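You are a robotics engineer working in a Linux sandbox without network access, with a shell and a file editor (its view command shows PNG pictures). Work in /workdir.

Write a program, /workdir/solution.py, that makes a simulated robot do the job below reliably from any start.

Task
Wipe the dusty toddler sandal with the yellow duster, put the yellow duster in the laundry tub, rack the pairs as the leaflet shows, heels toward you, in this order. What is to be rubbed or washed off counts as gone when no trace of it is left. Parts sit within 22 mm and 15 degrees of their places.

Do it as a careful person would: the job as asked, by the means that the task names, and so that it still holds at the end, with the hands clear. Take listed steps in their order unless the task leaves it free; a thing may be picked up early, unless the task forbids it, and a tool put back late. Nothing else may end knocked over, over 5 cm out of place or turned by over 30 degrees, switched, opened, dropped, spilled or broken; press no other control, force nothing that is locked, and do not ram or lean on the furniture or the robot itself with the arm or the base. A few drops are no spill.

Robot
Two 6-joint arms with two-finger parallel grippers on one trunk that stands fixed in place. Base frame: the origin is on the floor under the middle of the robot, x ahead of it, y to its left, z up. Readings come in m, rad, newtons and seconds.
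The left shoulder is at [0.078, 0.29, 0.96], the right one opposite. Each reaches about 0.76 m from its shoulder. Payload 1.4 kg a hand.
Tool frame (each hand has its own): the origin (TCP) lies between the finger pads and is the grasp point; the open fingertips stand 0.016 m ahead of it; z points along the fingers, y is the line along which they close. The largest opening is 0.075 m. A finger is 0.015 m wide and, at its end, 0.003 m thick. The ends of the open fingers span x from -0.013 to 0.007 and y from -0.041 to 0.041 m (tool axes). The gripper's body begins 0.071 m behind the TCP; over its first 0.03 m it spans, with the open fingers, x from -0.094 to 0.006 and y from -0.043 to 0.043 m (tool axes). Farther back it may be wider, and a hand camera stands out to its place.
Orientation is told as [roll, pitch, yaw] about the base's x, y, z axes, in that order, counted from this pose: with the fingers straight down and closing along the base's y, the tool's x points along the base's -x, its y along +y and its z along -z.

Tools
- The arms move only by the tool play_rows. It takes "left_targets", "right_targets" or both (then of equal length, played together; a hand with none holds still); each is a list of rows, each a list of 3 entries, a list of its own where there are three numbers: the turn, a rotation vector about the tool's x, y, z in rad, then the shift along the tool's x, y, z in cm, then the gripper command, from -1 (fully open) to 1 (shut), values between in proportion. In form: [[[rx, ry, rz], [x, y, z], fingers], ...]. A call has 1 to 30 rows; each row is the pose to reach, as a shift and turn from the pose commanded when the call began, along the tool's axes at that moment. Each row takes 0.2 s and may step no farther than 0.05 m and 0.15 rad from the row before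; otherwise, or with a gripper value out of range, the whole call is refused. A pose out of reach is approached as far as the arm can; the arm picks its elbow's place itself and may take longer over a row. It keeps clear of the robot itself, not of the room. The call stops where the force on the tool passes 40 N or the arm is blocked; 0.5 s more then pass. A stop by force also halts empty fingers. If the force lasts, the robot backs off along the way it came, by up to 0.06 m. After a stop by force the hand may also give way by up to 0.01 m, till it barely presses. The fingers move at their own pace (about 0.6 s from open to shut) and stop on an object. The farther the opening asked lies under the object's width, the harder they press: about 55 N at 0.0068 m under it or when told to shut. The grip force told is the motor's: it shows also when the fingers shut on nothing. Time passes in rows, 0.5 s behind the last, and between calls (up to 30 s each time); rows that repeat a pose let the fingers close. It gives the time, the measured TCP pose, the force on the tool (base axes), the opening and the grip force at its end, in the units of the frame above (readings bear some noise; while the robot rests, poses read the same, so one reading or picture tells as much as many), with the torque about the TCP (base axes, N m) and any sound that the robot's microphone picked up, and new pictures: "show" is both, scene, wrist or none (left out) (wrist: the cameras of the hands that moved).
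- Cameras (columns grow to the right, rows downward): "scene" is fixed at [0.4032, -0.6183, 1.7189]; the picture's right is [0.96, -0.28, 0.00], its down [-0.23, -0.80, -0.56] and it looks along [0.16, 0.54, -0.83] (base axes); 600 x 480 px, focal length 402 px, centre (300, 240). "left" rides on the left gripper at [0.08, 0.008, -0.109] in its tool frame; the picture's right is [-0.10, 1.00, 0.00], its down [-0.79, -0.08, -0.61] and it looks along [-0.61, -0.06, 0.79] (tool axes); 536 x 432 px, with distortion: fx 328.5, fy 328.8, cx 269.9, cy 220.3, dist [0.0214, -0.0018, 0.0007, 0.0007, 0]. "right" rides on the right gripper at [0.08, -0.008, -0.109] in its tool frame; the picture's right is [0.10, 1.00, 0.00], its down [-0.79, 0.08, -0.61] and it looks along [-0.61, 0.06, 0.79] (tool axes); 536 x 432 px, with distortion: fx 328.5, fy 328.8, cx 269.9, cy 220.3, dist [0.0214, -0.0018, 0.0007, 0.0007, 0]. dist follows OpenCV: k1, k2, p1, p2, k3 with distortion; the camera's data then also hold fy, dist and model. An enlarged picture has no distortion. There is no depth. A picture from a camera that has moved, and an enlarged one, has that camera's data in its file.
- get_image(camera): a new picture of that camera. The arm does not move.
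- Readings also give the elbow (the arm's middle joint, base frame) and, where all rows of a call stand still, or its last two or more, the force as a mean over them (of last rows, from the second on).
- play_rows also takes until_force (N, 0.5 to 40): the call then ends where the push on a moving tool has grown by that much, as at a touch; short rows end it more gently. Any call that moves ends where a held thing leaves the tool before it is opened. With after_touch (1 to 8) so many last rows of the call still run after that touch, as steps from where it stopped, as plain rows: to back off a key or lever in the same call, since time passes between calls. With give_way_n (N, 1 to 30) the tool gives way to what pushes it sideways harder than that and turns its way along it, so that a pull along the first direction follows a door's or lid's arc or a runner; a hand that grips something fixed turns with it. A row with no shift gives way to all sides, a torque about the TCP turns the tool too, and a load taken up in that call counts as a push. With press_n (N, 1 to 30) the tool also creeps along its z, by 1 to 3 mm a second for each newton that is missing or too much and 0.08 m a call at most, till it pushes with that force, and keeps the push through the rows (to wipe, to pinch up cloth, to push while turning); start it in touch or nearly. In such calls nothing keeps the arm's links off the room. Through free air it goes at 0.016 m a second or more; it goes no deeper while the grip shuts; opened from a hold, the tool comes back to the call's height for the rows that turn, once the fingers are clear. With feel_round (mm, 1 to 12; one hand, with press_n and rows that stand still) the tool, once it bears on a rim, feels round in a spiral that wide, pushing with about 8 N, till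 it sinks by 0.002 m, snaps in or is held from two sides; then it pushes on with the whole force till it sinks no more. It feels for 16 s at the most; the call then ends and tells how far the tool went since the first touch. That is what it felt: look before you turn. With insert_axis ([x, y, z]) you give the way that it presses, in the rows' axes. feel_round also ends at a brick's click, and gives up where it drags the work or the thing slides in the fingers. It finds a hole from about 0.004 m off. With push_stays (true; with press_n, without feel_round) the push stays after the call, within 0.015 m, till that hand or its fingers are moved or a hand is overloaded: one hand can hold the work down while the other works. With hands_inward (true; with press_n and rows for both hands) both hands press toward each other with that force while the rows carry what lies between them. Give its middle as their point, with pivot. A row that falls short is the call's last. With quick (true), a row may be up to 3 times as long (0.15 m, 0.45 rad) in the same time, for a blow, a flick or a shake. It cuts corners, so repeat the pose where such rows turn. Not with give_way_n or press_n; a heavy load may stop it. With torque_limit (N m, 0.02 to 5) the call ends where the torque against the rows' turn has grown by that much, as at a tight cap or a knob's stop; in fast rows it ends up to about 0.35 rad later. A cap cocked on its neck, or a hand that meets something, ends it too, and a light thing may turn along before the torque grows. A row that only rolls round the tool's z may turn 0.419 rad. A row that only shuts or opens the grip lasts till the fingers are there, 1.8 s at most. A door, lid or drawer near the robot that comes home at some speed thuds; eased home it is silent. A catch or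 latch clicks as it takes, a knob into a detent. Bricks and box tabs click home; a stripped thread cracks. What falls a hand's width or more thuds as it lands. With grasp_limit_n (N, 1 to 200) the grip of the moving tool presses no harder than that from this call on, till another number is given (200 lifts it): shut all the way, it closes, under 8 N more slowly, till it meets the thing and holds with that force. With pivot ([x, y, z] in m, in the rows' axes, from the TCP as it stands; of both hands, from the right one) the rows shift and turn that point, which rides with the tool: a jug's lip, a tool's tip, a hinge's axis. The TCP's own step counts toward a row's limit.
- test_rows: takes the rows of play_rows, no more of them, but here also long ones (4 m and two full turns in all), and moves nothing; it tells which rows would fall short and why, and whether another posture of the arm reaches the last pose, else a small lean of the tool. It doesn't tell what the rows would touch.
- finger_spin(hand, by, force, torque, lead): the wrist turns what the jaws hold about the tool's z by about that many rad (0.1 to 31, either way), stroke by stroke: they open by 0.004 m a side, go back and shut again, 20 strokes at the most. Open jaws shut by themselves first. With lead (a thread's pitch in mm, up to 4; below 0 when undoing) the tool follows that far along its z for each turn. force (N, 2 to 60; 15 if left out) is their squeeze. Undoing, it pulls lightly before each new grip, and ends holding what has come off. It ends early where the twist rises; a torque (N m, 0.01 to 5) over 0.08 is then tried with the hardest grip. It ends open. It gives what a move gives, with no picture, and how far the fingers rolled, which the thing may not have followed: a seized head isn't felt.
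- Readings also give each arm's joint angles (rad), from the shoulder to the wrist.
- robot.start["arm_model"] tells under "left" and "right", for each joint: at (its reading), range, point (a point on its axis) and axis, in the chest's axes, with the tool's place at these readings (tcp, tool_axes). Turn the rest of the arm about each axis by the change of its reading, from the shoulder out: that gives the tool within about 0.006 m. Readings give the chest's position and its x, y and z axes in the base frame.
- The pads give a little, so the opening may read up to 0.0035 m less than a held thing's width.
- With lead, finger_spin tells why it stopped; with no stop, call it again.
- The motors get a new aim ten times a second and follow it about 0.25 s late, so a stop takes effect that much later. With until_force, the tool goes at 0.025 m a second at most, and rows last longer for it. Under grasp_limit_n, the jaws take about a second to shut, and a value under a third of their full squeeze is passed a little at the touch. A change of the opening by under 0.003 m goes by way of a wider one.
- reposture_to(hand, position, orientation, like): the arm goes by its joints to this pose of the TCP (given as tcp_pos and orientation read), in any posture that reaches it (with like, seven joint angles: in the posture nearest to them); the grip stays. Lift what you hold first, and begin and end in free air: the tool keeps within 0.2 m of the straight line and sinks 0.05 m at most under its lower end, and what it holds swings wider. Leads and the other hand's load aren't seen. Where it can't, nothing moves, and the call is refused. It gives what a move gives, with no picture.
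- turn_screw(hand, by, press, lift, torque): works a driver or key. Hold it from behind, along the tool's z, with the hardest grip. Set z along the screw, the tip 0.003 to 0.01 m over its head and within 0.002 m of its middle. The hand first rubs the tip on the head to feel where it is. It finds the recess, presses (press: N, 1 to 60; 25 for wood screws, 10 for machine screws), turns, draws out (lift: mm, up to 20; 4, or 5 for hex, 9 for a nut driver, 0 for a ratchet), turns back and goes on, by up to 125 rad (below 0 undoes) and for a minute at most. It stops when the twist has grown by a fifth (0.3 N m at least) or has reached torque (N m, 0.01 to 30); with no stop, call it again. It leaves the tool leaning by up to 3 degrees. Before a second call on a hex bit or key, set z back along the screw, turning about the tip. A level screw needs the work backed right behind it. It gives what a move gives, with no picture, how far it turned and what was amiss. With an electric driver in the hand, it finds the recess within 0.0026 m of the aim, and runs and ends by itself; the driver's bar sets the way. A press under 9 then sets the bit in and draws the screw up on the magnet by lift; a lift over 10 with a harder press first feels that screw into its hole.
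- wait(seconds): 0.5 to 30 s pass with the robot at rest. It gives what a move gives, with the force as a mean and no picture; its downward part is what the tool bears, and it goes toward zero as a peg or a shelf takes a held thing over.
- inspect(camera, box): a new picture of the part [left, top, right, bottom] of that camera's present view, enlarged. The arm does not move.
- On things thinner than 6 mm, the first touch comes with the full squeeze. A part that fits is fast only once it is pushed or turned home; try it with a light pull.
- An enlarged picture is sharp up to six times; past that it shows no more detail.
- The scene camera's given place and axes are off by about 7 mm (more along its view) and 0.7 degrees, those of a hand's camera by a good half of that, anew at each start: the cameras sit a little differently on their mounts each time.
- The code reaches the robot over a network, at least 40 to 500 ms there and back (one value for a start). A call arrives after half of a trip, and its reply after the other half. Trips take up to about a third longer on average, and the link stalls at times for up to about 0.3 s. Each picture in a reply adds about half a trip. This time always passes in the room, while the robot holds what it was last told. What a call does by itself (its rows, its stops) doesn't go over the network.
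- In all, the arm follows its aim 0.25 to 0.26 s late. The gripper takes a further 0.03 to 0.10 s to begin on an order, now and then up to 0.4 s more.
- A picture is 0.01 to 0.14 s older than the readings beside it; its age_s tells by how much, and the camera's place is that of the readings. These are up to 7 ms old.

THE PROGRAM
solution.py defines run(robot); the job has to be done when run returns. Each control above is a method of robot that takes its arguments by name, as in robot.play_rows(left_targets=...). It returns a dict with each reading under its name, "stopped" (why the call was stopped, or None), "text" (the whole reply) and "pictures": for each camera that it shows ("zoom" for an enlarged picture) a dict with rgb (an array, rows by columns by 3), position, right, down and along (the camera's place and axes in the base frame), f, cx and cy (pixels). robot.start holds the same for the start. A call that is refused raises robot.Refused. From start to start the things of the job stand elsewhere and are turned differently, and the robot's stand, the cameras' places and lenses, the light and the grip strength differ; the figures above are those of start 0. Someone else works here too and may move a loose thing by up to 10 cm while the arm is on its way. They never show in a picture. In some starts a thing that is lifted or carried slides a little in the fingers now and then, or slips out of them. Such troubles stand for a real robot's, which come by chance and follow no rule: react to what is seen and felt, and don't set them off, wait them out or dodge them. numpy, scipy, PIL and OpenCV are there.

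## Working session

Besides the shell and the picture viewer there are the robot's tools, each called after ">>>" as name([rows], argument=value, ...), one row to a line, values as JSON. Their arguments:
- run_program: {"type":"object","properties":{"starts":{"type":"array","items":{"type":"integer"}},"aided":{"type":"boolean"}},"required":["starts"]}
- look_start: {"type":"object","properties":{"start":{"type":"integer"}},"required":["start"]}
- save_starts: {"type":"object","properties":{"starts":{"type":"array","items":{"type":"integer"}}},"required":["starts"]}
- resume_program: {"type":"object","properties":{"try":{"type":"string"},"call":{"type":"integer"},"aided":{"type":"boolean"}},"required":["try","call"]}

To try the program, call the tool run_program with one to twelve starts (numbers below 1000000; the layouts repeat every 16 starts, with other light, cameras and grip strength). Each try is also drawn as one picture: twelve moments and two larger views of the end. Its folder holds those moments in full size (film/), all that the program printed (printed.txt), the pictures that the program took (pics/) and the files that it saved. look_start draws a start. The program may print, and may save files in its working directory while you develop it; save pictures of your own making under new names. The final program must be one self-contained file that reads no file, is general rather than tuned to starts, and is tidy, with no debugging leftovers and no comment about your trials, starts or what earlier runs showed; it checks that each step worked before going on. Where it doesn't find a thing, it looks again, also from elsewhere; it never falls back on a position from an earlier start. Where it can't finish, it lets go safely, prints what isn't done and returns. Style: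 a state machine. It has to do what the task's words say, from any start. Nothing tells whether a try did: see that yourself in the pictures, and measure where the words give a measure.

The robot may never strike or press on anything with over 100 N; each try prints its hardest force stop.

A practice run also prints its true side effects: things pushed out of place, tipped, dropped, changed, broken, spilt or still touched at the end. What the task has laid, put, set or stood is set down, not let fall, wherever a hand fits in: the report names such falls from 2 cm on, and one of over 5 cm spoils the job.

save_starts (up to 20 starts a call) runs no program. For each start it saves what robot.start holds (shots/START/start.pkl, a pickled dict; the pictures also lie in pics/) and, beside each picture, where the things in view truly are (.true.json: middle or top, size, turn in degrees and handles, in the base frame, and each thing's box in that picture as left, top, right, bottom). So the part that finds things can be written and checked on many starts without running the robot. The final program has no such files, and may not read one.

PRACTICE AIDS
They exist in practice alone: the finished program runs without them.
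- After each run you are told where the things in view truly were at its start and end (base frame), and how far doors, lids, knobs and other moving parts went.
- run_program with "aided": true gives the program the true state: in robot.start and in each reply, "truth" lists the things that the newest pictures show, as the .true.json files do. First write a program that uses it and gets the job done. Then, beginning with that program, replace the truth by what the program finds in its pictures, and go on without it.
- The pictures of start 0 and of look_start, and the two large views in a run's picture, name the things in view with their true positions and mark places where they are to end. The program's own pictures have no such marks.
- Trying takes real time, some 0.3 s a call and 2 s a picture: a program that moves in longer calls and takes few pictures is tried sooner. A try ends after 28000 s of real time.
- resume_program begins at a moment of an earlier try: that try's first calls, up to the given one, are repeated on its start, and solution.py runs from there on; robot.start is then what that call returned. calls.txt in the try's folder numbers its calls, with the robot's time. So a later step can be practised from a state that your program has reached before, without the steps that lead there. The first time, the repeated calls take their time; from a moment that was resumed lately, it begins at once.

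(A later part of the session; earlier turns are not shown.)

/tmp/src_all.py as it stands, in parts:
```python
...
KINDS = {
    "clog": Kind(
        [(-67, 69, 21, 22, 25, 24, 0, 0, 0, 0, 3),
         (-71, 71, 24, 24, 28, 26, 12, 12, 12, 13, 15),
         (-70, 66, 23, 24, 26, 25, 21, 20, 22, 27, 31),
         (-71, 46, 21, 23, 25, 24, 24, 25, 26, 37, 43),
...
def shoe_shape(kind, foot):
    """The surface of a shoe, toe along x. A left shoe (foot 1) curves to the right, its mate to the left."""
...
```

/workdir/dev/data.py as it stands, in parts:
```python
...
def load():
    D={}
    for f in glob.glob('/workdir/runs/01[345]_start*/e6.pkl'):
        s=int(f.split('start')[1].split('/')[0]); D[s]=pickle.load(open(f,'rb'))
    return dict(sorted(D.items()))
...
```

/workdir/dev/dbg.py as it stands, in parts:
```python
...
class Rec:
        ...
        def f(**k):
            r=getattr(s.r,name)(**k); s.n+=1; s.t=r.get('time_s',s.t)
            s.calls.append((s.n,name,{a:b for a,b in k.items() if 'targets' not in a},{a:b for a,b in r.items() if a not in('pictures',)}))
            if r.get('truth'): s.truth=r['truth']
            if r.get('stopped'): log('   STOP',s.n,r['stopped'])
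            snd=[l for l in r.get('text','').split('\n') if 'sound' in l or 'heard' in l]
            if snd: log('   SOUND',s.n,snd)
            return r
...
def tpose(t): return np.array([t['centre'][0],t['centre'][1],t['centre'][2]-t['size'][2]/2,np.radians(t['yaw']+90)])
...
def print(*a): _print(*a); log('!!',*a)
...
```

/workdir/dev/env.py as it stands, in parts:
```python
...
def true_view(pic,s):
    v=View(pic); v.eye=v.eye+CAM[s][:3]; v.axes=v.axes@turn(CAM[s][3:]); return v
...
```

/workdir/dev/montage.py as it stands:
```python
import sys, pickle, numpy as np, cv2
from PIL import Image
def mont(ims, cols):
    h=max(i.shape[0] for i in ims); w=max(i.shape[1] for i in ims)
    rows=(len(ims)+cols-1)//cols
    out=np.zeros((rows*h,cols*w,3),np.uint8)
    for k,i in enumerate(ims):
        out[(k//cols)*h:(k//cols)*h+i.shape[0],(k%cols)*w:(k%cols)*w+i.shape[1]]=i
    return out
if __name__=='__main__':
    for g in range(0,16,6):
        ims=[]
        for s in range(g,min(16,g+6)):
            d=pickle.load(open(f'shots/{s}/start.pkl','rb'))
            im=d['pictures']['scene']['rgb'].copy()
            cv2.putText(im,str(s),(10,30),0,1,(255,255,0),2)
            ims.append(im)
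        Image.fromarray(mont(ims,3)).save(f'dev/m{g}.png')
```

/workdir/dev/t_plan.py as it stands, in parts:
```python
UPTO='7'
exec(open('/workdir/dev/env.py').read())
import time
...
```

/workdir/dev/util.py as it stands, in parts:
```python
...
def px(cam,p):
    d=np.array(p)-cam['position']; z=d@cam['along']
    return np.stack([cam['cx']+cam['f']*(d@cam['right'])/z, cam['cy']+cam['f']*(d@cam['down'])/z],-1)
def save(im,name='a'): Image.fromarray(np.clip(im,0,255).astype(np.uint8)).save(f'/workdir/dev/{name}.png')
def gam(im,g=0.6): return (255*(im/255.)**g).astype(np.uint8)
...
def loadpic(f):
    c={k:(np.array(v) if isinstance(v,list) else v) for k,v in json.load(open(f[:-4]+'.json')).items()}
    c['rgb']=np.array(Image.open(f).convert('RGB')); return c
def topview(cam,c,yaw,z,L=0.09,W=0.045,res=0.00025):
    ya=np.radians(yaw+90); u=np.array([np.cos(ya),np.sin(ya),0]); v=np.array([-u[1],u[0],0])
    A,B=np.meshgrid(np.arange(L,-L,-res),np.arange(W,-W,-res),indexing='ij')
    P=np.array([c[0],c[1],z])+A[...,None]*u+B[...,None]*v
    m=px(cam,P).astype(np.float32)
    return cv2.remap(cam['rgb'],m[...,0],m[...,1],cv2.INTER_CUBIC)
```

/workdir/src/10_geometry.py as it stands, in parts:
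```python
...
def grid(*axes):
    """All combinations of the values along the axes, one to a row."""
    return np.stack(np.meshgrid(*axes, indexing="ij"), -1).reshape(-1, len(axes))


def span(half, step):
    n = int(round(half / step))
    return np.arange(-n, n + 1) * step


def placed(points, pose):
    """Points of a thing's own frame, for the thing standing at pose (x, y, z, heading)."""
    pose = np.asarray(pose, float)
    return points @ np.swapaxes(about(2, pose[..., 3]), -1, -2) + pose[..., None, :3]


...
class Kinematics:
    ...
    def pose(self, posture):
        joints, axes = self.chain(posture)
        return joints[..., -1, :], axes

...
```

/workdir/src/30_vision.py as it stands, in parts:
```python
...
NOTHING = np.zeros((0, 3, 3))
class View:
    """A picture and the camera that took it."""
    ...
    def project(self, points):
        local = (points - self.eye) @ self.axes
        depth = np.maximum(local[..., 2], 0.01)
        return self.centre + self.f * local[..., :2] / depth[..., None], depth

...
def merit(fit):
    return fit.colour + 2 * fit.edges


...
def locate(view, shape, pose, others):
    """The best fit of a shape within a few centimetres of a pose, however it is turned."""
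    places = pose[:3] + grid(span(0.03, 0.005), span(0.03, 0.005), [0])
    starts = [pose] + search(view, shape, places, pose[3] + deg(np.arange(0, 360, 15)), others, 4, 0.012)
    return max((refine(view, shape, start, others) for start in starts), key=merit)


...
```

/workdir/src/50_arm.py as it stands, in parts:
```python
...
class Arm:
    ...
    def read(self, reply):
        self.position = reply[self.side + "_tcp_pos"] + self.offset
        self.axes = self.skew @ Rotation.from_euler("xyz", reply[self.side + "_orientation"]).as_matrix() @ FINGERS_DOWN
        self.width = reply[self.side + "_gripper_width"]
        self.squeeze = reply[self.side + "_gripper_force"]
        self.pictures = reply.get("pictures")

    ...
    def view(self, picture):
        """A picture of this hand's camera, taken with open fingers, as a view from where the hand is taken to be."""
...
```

>>> run_program(starts=[0,4,11,13], aided=true)

```text
start 0: the program ran to its end; ended at 159 s after 87 calls; force stops 0; side effects: none; picture: runs/019_start0/film.png
truly, at the start (base frame, m): yellow duster middle [0.732, 0.449, 0.751]; dusty toddler sandal middle [0.521, 0.126, 0.763], turned -97.0 degrees; tub top [0.771, -0.413, 0.744], turned -70.0 degrees; toddler clog middle [0.52, 0.223, 0.765], turned -83.0 degrees; toddler clog middle [0.504, 0.455, 0.765], turned -33.0 degrees; toddler sandal middle [0.528, -0.106, 0.763], turned 67.0 degrees; toddler trainer middle [0.533, -0.252, 0.775], turned -93.0 degrees; toddler trainer middle [0.537, 0.326, 0.775], turned -94.0 degrees; toddler slip-on middle [0.544, -0.433, 0.767], turned 56.0 degrees; toddler slip-on middle [0.539, 0.028, 0.767], turned -101.0 degrees
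truly, at the end (base frame, m): yellow duster middle [0.763, -0.41, 0.761]; dusty toddler sandal middle [0.521, 0.126, 0.763], turned -97.0 degrees; tub top [0.771, -0.412, 0.744], turned -70.0 degrees; toddler clog middle [0.52, 0.223, 0.765], turned -83.0 degrees; toddler clog middle [0.504, 0.455, 0.765], turned -33.0 degrees; toddler sandal middle [0.528, -0.106, 0.763], turned 67.0 degrees; toddler trainer middle [0.533, -0.252, 0.775], turned -93.0 degrees; toddler trainer middle [0.537, 0.326, 0.775], turned -94.0 degrees; toddler slip-on middle [0.544, -0.433, 0.767], turned 56.0 degrees; toddler slip-on middle [0.539, 0.028, 0.767], turned -101.0 degrees

start 4: the program ran to its end; ended at 173 s after 86 calls; force stops 0; side effects: none; picture: runs/019_start4/film.png
truly, at the start (base frame, m): yellow duster middle [0.732, 0.449, 0.751]; dusty toddler sandal middle [0.521, 0.136, 0.763], turned -90.0 degrees; tub top [0.776, -0.411, 0.744], turned -93.0 degrees; toddler clog middle [0.538, 0.223, 0.765], turned -83.0 degrees; toddler clog middle [0.473, 0.469, 0.765], turned 18.0 degrees; toddler sandal middle [0.542, -0.143, 0.763], turned -85.0 degrees; toddler trainer middle [0.559, -0.306, 0.775], turned -89.0 degrees; toddler trainer middle [0.522, 0.322, 0.775], turned -74.0 degrees; toddler slip-on middle [0.569, -0.457, 0.767], turned -117.0 degrees; toddler slip-on middle [0.533, 0.006, 0.767], turned -63.0 degrees
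truly, at the end (base frame, m): yellow duster middle [0.801, -0.412, 0.763]; dusty toddler sandal middle [0.521, 0.136, 0.763], turned -90.0 degrees; tub top [0.776, -0.411, 0.744], turned -93.0 degrees; toddler clog middle [0.538, 0.223, 0.765], turned -83.0 degrees; toddler clog middle [0.473, 0.469, 0.765], turned 18.0 degrees; toddler sandal middle [0.542, -0.143, 0.763], turned -85.0 degrees; toddler trainer middle [0.559, -0.306, 0.775], turned -89.0 degrees; toddler trainer middle [0.522, 0.322, 0.775], turned -74.0 degrees; toddler slip-on middle [0.569, -0.457, 0.767], turned -117.0 degrees; toddler slip-on middle [0.533, 0.006, 0.767], turned -63.0 degrees

start 11: the program ran to its end; ended at 173 s after 97 calls; force stops 0; side effects: none; picture: runs/019_start11/film.png
truly, at the start (base frame, m): yellow duster middle [0.632, 0.349, 0.751]; dusty toddler sandal middle [0.441, -0.016, 0.763], turned -94.0 degrees; tub top [0.756, -0.49, 0.744], turned -59.0 degrees; toddler clog middle [0.432, 0.125, 0.765], turned -71.0 degrees; toddler clog middle [0.447, 0.363, 0.765], turned -86.0 degrees; toddler sandal middle [0.394, -0.229, 0.763], turned 21.0 degrees; toddler trainer middle [0.483, -0.528, 0.775], turned -121.0 degrees; toddler trainer middle [0.421, 0.227, 0.775], turned 89.0 degrees; toddler slip-on middle [0.464, -0.416, 0.767], turned -92.0 degrees; toddler slip-on middle [0.423, -0.103, 0.767], turned 88.0 degrees; toddler shoe rack middle [0.621, -0.05, 0.771], turned -90.0 degrees
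truly, at the end (base frame, m): yellow duster middle [0.769, -0.483, 0.761]; dusty toddler sandal middle [0.464, -0.019, 0.763], turned -104.0 degrees; tub top [0.756, -0.49, 0.744], turned -59.0 degrees; toddler clog middle [0.432, 0.125, 0.765], turned -71.0 degrees; toddler clog middle [0.447, 0.363, 0.765], turned -86.0 degrees; toddler sandal middle [0.394, -0.229, 0.763], turned 21.0 degrees; toddler trainer middle [0.483, -0.528, 0.775], turned -121.0 degrees; toddler trainer middle [0.421, 0.227, 0.775], turned 89.0 degrees; toddler slip-on middle [0.464, -0.416, 0.767], turned -92.0 degrees; toddler slip-on middle [0.423, -0.103, 0.767], turned 88.0 degrees
STOW_DUSTER: the right hand was stopped: out of reach

start 13: the program ran to its end; ended at 255 s after 155 calls; force stops 0; side effects: tr duster is still touched; picture: runs/019_start13/film.png
truly, at the start (base frame, m): yellow duster middle [0.682, 0.399, 0.751]; dusty toddler sandal middle [0.488, 0.085, 0.763], turned -91.0 degrees; tub top [0.761, -0.43, 0.744], turned -75.0 degrees; toddler clog middle [0.491, 0.17, 0.765], turned -91.0 degrees; toddler clog middle [0.56, 0.486, 0.765], turned -9.0 degrees; toddler sandal middle [0.487, -0.14, 0.763], turned -84.0 degrees; toddler trainer middle [0.48, -0.297, 0.775], turned -61.0 degrees; toddler trainer middle [0.486, 0.255, 0.775], turned -90.0 degrees; toddler slip-on middle [0.553, -0.48, 0.767], turned 143.0 degrees; toddler slip-on middle [0.473, -0.038, 0.767], turned 67.0 degrees
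truly, at the end (base frame, m): yellow duster middle [0.754, -0.436, 0.924]; dusty toddler sandal middle [0.527, 0.098, 0.763], turned -123.0 degrees; tub top [0.761, -0.43, 0.744], turned -75.0 degrees; toddler clog middle [0.491, 0.17, 0.765], turned -91.0 degrees; toddler clog middle [0.56, 0.486, 0.765], turned -9.0 degrees; toddler sandal middle [0.487, -0.14, 0.763], turned -84.0 degrees; toddler trainer middle [0.48, -0.297, 0.775], turned -61.0 degrees; toddler trainer middle [0.486, 0.255, 0.775], turned -90.0 degrees; toddler slip-on middle [0.553, -0.48, 0.767], turned 143.0 degrees; toddler slip-on middle [0.473, -0.038, 0.767], turned 67.0 degrees; laundry tub middle [0.761, -0.43, 0.762], turned -75.0 degrees; leaflet middle [0.902, -0.059, 0.873], turned -86.0 degrees
STOW_DUSTER: the right hand was stopped: out of reach
SEARCH: not everything is to be seen
SEARCH: not everything is to be seen
SEARCH: not everything is to be seen
SEARCH: not everything is to be seen
SEARCH: not everything is to be seen
SEARCH: not everything is to be seen
SEARCH: not everything is to be seen
SEARCH: not everything is to be seen
SEARCH: not everything is to be seen
SEARCH: not everything is to be seen
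SEARCH: not everything is to be seen
SEARCH: not everything is to be seen
```

```bash
cd /workdir; grep -v found runs/019_start0/log.txt | sed -n '8,80p' | cut -c1-150; echo; grep -A22 STOW runs/019_start13/log.txt | head -40| cut -c1-150; grep -E 'stroke|touch' runs/019_start13/log.txt | head -20 | tr '\n' ';'; grep -h ^end runs/019_*/log.txt
cat > dev/wipes.py <<'E'
import sys,glob,pickle; sys.path.insert(0,'/workdir/dev')
from util import *
ims=[]; rows=[]
for r in sorted(glob.glob(sys.argv[1])):
    calls,snaps=pickle.load(open(r+'/rec.pkl','rb')); W=[i for i,s in enumerate(snaps) if s['tag']=='WIPE']; row=[]
    def tv(n,pose):
        c=loadpic(f'{r}/pics/{n:03d}_zoom.png'); return gam(topview(c,pose,np.degrees(pose[3])-90,.755,L=.085,W=.04,res=.0005),.8)
    for i in W[:5]:
        nxt=[s for s in snaps[i+1:] if s['tag'] in('SURVEY','RECOVER')][0]; aft=[s for s in snaps[i+1:] if s['tag']=='CHOOSE'][0]
        if i==W[0]:
            p=snaps[i]['poses']['left sandal']; Z=[n for n,name,k,_ in calls if name=='inspect' and n<=snaps[i]['n']]
            row.append(tv(max(Z,key=lambda n:(lambda c:c['f']*(np.abs(px(c,p[:3])/[600,480]-.5).max()<.4))(json.load(open(f'{r}/pics/{n:03d}_zoom.json')))),p))
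        if nxt['tag']=='SURVEY': row.append(tv(nxt['n'],aft['poses']['left sandal']))
    ims+=row+[np.zeros((340,10,3),np.uint8)]
lines=[np.hstack(ims[i:i+13]) for i in range(0,len(ims),13)]; w=max(l.shape[1] for l in lines)
save(np.vstack([np.pad(l,((0,4),(0,w-l.shape[1]),(0,0))) for l in lines]))
E
python3 dev/wipes.py 'runs/019_*'
```

```text
20 t45 SURVEY 
22 t45 CHOOSE 
22 t45 FETCH_DUSTER 
   settle left [1, -3, 11]->[0, 2, -2] calls..24
   settle left [2, 2, -1]->[2, 2, -1] calls..26
   touch 0 lag[11, 1, 24]
   grip#28 left 0.000 w0.0022 f10 at[698, 420, 756]
30 t63 SURVEY 
32 t63 CHOOSE 
32 t63 WIPE 
   settle left [-1, -1, 2]->[-1, -1, 2] calls..34
   touch -2 lag[5, -4, 13]
   stroke -0.017 [-8, 3, -4] [0]
   stroke -0.056 [-13, 2, -2] [-19]
   stroke -0.017 [-2, 3, -4] [-1]
   stroke -0.056 [-7, 3, -3] [-24]
   stroke -0.017 [-2, 1, -4] [-3]
   stroke -0.056 [2, 2, -2] [-23]
   stroke -0.017 [0, 3, -4] [-3]
   stroke -0.056 [0, 2, -3] [-23]
47 t87 SURVEY 
49 t87 CHOOSE 
49 t87 WIPE 
   settle left [-3, -1, 5]->[2, -1, 1] calls..53
   touch -3 lag[5, -3, 12]
   stroke -0.017 [-6, 3, -5] [2]
   stroke -0.056 [-12, 1, -3] [-19]
   stroke -0.017 [-5, 2, -4] [-2]
   stroke -0.056 [-5, 2, -3] [-22]
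   stroke -0.017 [-2, 3, -4] [-3]
   stroke -0.056 [-3, 3, -3] [-24]
   stroke -0.017 [-1, 4, -5] [-4]
   stroke -0.056 [0, 2, -2] [-24]
66 t110 SURVEY 
68 t110 CHOOSE 
68 t110 STOW_DUSTER 
   settle left [-3, 1, 1]->[-3, 1, 1] calls..69
   settle right [2, 0, 4]->[0, 0, 1] calls..71
   settle right [-4, -3, 2]->[-1, 0, -1] calls..73
   grip#74 right 0.000 w0.0028 f26 at[575, 5, 962]
   grip#75 left 0.050 w0.0502 f0 at[567, 13, 1027]
   settle right [-15, 6, -52]->[-12, 1, -61] calls..80
   settle right [7, -3, 32]->[-2, -1, -7] calls..82
   grip#83 right 0.061 w0.0612 f0 at[740, -417, 771]
85 t159 SURVEY 
87 t159 CHOOSE 
end calls 87 sim 159 real 673 cpu 34

71 t120 STOW_DUSTER 
   settle left [-1, 5, 1]->[-1, 0, 0] calls..73
   settle right [1, -1, 6]->[1, 1, 0] calls..75
   settle right [0, -1, -2]->[0, -1, -2] calls..76
   grip#77 right 0.000 w0.0022 f20 at[538, -1, 958]
   grip#78 left 0.050 w0.0501 f0 at[530, 13, 1025]
!! STOW_DUSTER: the right hand was stopped: out of reach
83 t167 RECOVER 
   grip#84 right 0.000 w0.0022 f19 at[726, -418, 941]
85 t169 SURVEY 
   lost ['right trainer']
87 t169 SEARCH 
   found right trainer None
!! SEARCH: not everything is to be seen
89 t169 RECOVER 
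   grip#90 right 0.000 w0.0022 f18 at[728, -418, 945]
91 t177 SURVEY 
93 t177 SEARCH 
   found right trainer None
!! SEARCH: not everything is to be seen
95 t177 RECOVER 
   grip#96 right 0.000 w0.0022 f18 at[728, -418, 945]
97 t184 SURVEY 
99 t184 SEARCH 
   found right trainer None
!! SEARCH: not everything is to be seen
101 t184 RECOVER 
   grip#102 right 0.000 w0.0022 f19 at[728, -418, 945]
103 t192 SURVEY 
   touch 8 lag[15, 2, 32];   touch 2 lag[4, -3, 17];   stroke -0.017 [0, 4, 2] [6];   stroke -0.056 [-19, 7, 3] [-23];   stroke -0.017 [-10, 4, 2] [-1];   stroke -0.056 [-7, 7, 4] [-28];   stroke -0.017 [0, 5, 1] [-1];   stroke -0.056 [-3, 8, 4] [-30];   stroke -0.017 [-2, 6, 2] [-3];   stroke -0.056 [0, 10, 4] [-30];   touch 2 lag[7, -5, 19];   stroke -0.017 [-11, 4, 1] [-2];   stroke -0.056 [-8, 8, -3] [-15];   stroke -0.017 [2, 1, -11] [0];   stroke -0.056 [4, 2, -12] [-13];   stroke -0.017 [1, 2, -11] [0];   stroke -0.056 [1, 1, -12] [-12];   stroke -0.017 [0, 1, -12] [0];   stroke -0.056 [2, 2, -12] [-11];end calls 87 sim 159 real 673 cpu 34
end calls 97 sim 173 real 802 cpu 46
end calls 155 sim 253 real 1320 cpu 95
end calls 86 sim 172 real 768 cpu 34Traceback (most recent call last):
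  File "/workdir/dev/wipes.py", line 12, in <module>
    row.append(tv(max(Z,key=lambda n:(lambda c:c['f']*(np.abs(px(c,p[:3])/[600,480]-.5).max()<.4))(json.load(open(f'{r}/pics/{n:03d}_zoom.json')))),p))
                  ~~~^^^^^^^^^^^^^^^^^^^^^^^^^^^^^^^^^^^^^^^^^^^^^^^^^^^^^^^^^^^^^^^^^^^^^^^^^^^^^^^^^^^^^^^^^^^^^^^^^^^^^^^^^^^^^^^^^^^^^^^^^^^^^^
  File "/workdir/dev/wipes.py", line 12, in <lambda>
    row.append(tv(max(Z,key=lambda n:(lambda c:c['f']*(np.abs(px(c,p[:3])/[600,480]-.5).max()<.4))(json.load(open(f'{r}/pics/{n:03d}_zoom.json')))),p))
                                                                                                             ~~~~^^^^^^^^^^^^^^^^^^^^^^^^^^^^^^^
FileNotFoundError: [Errno 2] No such file or directory: 'runs/019_start0/pics/004_zoom.json'
```

View /workdir/dev/a.png

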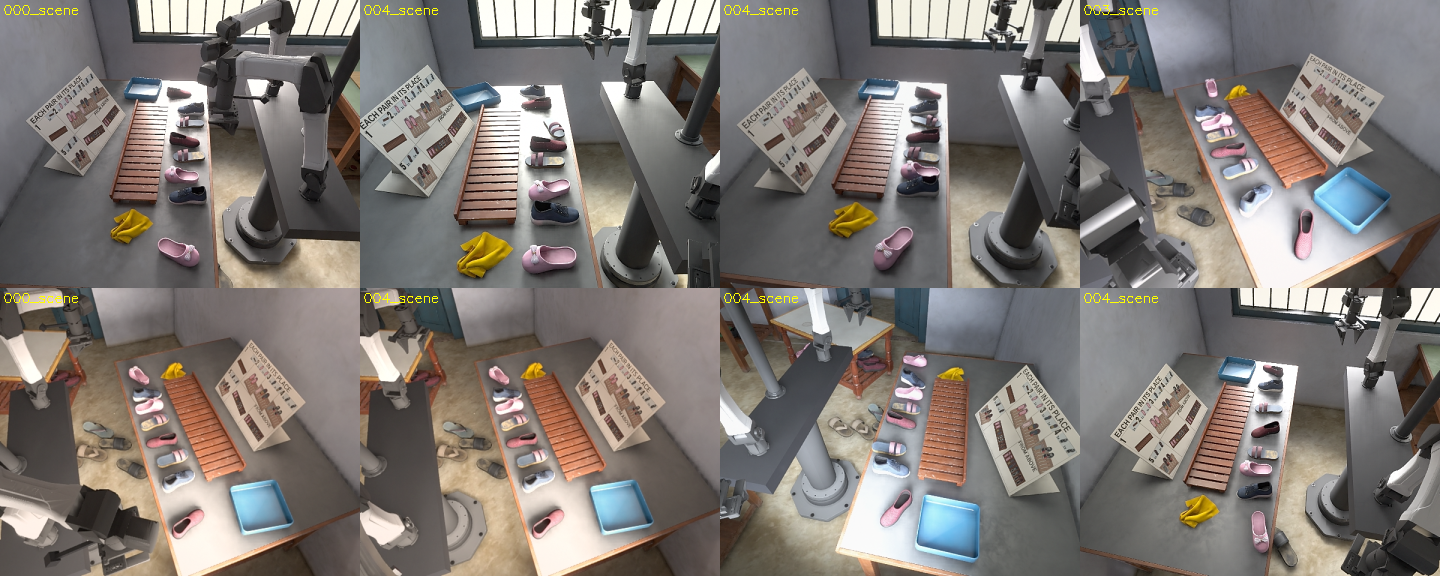

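```bash
cd /workdir; ls runs/019_start0/pics | grep png | tr '\n' ' '; echo; ls runs/018_start3/pics | grep png | tr '\n' ' '; echo; head -12 runs/019_start0/calls.txt; ls runs/019_start0; grep -c inspect runs/019_start0/calls.txt
```

```text
000_left.png 000_right.png 000_scene.png 004_scene.png 005_zoom.png 006_zoom.png 007_zoom.png 008_zoom.png 010_zoom.png 012_zoom.png 013_zoom.png 014_zoom.png 015_zoom.png 016_zoom.png 017_zoom.png 018_zoom.png 022_right.png 026_left.png 027_zoom.png 028_zoom.png 032_zoom.png 039_zoom.png 040_zoom.png 059_zoom.png 060_zoom.png 061_zoom.png 082_zoom.png 083_zoom.png 084_zoom.png 107_zoom.png 108_zoom.png 
000_left.png 000_right.png 000_scene.png 004_scene.png 005_zoom.png 006_zoom.png 008_zoom.png 009_zoom.png 010_zoom.png 012_zoom.png 013_zoom.png 014_zoom.png 015_zoom.png 016_zoom.png 018_zoom.png 019_zoom.png 022_right.png 026_left.png 027_zoom.png 028_zoom.png 031_left.png 043_zoom.png 044_zoom.png 045_zoom.png 047_zoom.png 048_zoom.png 051_left.png 069_left.png 070_zoom.png 071_zoom.png 074_left.png 093_left.png 094_zoom.png 095_zoom.png 097_left.png 106_zoom.png 107_zoom.png 110_left.png 127_left.png 128_zoom.png 129_zoom.png 132_left.png 142_zoom.png 143_zoom.png 144_zoom.png 145_zoom.png 146_zoom.png 149_left.png 169_left.png 170_zoom.png 171_zoom.png 175_right.png 193_right.png 194_zoom.png 195_zoom.png 199_left.png 220_left.png 221_zoom.png 222_zoom.png 224_left.png 240_left.png 241_zoom.png 242_zoom.png 246_right.png 267_right.png 268_zoom.png 269_zoom.png 272_right.png 290_right.png 291_zoom.png 292_zoom.png 294_right.png 314_right.png 315_zoom.png 316_zoom.png 318_right.png 338_right.png 339_zoom.png 340_zoom.png 
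1 3.9 s play_rows
2 6.2 s play_rows
3 6.2 s get_image
4 10.0 s inspect
5 10.2 s inspect
6 10.7 s inspect
7 11.3 s inspect
8 25.8 s inspect
9 26.4 s inspect
10 27.1 s inspect
11 27.8 s inspect
12 28.6 s inspect
calls.txt
film
film.png
log.txt
pics
printed.txt
rec.pkl
solution.py
25
```

```bash
cd /workdir; cat >> dev/util.py <<'E'
def rec(run):
    """calls, snaps, {call number: picture file}"""
    calls,snaps=pickle.load(open(run+'/rec.pkl','rb'))
    files=[f for f in sorted(glob.glob(run+'/pics/*.png'),key=lambda f:int(f.split('/')[-1].split('_')[0])) if not f.split('/')[-1].startswith('000_')]
    ns=[n for n,name,k,_ in calls if name in('inspect','get_image') or k.get('show')]
    if len(ns)!=len(files): print('mismatch',run,len(ns),len(files))
    return calls,snaps,dict(zip(ns,files))
E
python3 - <<'E'
p='/workdir/dev/wipes.py'; s=open(p).read()
s=s.replace("calls,snaps=pickle.load(open(r+'/rec.pkl','rb'))","calls,snaps,F=rec(r)").replace("f'{r}/pics/{n:03d}_zoom.png'","F[n]").replace("json.load(open(f'{r}/pics/{n:03d}_zoom.json'))","loadpic(F[n])")
open(p,'w').write(s)
E
python3 dev/wipes.py 'runs/019_*'; grep -E 'stroke|touch' runs/019_start11/log.txt | head -20 | tr '\n' ';'; grep -A12 STOW runs/019_start4/log.txt | grep -E 'settle|grip'
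```

```text
   touch 4 lag[3, 3, 25];   touch 6 lag[3, -4, 23];   stroke -0.017 [-7, 8, 6] [1];   stroke -0.056 [-23, 14, 8] [-26];   stroke -0.017 [3, 10, 6] [3];   stroke -0.056 [-6, 17, 8] [-30];   stroke -0.017 [5, 12, 6] [6];   stroke -0.056 [-3, 17, 9] [-32];   stroke -0.017 [-1, 11, 5] [5];   stroke -0.056 [-2, 16, 8] [-33];   touch 6 lag[4, -5, 22];   stroke -0.017 [-8, 6, 6] [0];   stroke -0.056 [-22, 11, 8] [-25];   stroke -0.017 [4, 7, 6] [3];   stroke -0.056 [-8, 12, 9] [-31];   stroke -0.017 [0, 9, 6] [4];   stroke -0.056 [-3, 14, 9] [-33];   stroke -0.017 [0, 10, 6] [4];   stroke -0.056 [-1, 14, 9] [-34];   settle left [0, -2, -9]->[0, 0, 1] calls..69
   settle right [2, -3, 7]->[0, 0, 0] calls..71
   settle right [-3, 0, -3]->[-3, 0, -3] calls..72
   grip#73 right 0.000 w0.0024 f52 at[583, 5, 960]
   grip#74 left 0.050 w0.0490 f0 at[586, 21, 1026]
   settle right [1, 2, 6]->[0, 2, 0] calls..79
   settle right [1, -1, 18]->[5, -1, 19] calls..81
   grip#82 right 0.061 w0.0605 f0 at[765, -404, 795]
```

View /workdir/dev/a.png

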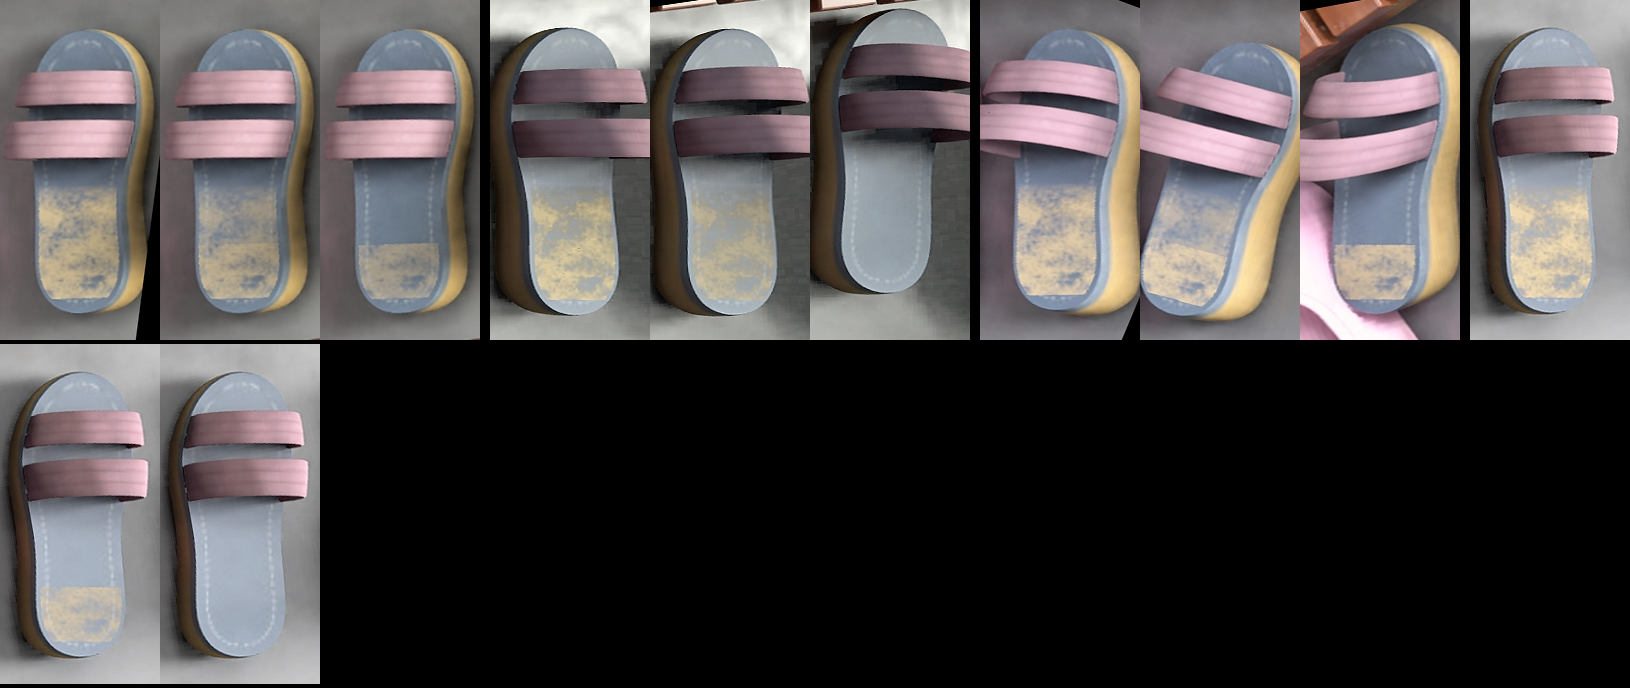

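```bash
cd /workdir
cat > dev/t_dust.py <<'E'
UPTO='6'
exec(open('/workdir/dev/env.py').read())
S=shoe_shape(KINDS['sandal'],1)
def prof(view,pose):
    st=np.r_[-.068,np.arange(-.058,.002,.008),.002,.06]
    out=[]
    for x in st:
        P=placed(grid(x+span(.003,.001),span(.012 if -.06<x<.05 else .006,.001),[.0145 if x>-.04 else .016]),pose); at=view.project(P)[0].round().astype(int); t=view.tones[at[:,1],at[:,0]]
        out.append((t[:,1]-t[:,0]).mean())
    return (100*np.array(out)).round().astype(int)
for r in sorted(glob.glob(sys.argv[1])):
    calls,snaps,F=rec(r); W=[i for i,s in enumerate(snaps) if s['tag']=='WIPE']
    for i in W:
        nxt=[s for s in snaps[i+1:] if s['tag'] in('SURVEY','RECOVER')][0]; aft=[s for s in snaps[i+1:] if s['tag']=='CHOOSE'][0]
        L=[(nxt['n'],aft['poses']['left sandal'])]
        if i==W[0]:
            p=snaps[i]['poses']['left sandal']; Z=[n for n,name,k,_ in calls if name=='inspect' and n<=snaps[i]['n']]
            L.insert(0,(max(Z,key=lambda n:(lambda c:c['f']*(np.abs(px(c,p[:3])/[600,480]-.5).max()<.4))(loadpic(F[n]))),p))
        for n,p in L:
            v=View(loadpic(F[n])); f=locate(v,S,p,NOTHING); print(r[-8:],n,prof(v,f.pose),round(merit(f),2))
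if len(sys.argv)>2:
  D=load()
  for s,d in D.items():
    for t,pic in d['shoes']:
        if 'sandal' in t['name']:
            v=true_view(pic,s); print(s,t['name'][:5],prof(v,tpose(t)))
E
OMP_NUM_THREADS=1 python3 dev/t_dust.py 'runs/019_*' 1
```

```text
9_start0 8 [ 24 -19 -24 -28 -22 -17 -21   3  27  25  27] 2.46
9_start0 47 [ 26 -13 -18 -22  -7   0  -3  14  27  25  28] 2.57
9_start0 66 [ 25  -3  -7 -10  21  28  28  28  27  25  27] 2.46
_start11 10 [ 13 -17 -24 -26 -15 -17 -16   3   9   7  12] 2.45
_start11 48 [ 14 -10 -15 -17  -7  -7  -8   6   9   8  10] 2.3
_start11 69 [13 15 15 15 15 15 13 12  9 11  9] 2.19
_start13 9 [ 21 -20 -21 -25 -25 -14 -22   1  27  25  27] 2.15
_start13 48 [ 24 -15 -17 -21  -7   1  -2  15  28  23  29] 2.6
_start13 66 [ 22 -14 -20 -25  25  27  27  26   9 -10  21] 2.5
9_start4 10 [ 15 -20 -24 -27 -19 -16 -19   2  15  14  16] 2.32
9_start4 47 [ 16  -8 -12 -13  12  16  16  16  15  14  16] 2.35
9_start4 65 [16 18 17 16 16 16 16 16 15 14 16] 2.43
0 dusty [ 26 -17 -23 -28 -22 -16 -20   3  28  26  28]
0 toddl [23 26 26 24 25 26 25 25 26 26 25]
1 dusty [ 11 -20 -26 -27 -17 -16 -20   0   8   8  10]
1 toddl [13 14 13 13 12 12 11 10  9  9 10]
2 dusty [ 26 -17 -22 -26 -20 -15 -18   5  26  25  27]
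2 toddl [25 30 30 28 28 28 27 27 27 27 26]
3 dusty [ 28 -14 -21 -26 -18 -14 -16   8  30  16  30]
3 toddl [24 29 29 27 28 29 28 28 27  8 27]
4 dusty [ 16 -20 -25 -27 -18 -17 -19   2  15  14  16]
4 toddl [15 15 15 14 15 15 14 14 13 13 13]
5 dusty [ 26 -16 -22 -27 -21 -16 -19   5  28  26  30]
5 toddl [25 29 29 27 28 29 28 29 28 28 11]
6 dusty [ 14 -20 -23 -25 -18 -14 -19   1  14  13  15]
6 toddl [16 17 16 16 15 15 15 14 13 12 13]
7 dusty [ 29 -15 -20 -25 -19 -14 -18   6  29  18  30]
7 toddl [28 30 29 28 28 29 28 28 28 27 26]
8 dusty [ 18 -21 -24 -26 -21 -16 -21   1  20  19  19]
8 toddl [18 19 18 18 18 19 18 18 17 16 16]
9 dusty [ 26 -17 -22 -26 -20 -15 -19   4  27  24  28]
9 toddl [25 28 27 26 27 27 26 27 27 25 25]
10 dusty [ 15 -17 -22 -24 -15 -15 -16   3  10   7  18]
10 toddl [14 15 15 15 14 14 12 12 10 10 12]
11 dusty [ 14 -18 -25 -26 -15 -16 -17   3   9   8  13]
11 toddl [  9   9   9   9   3 -10 -15  -9   5   8  11]
12 dusty [ 12 -21 -25 -25 -18 -15 -20   0   9   9  10]
12 toddl [  7   8   9   9  11  12  13  14   6 -13  11]
13 dusty [ 27 -17 -20 -25 -22 -14 -20   3  28  27  28]
13 toddl [25 28 28 26 26 27 26 26 26 27 22]
14 dusty [ 14 -18 -22 -24 -16 -14 -17   2  13  12  16]
14 toddl [15 15 15 14 15 15 14 13 12 11 13]
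15 dusty [ 16 -20 -25 -26 -17 -15 -18   2  11  11  13]
15 toddl [15 16 15 15 15 15 14 13 11 10 12]
```

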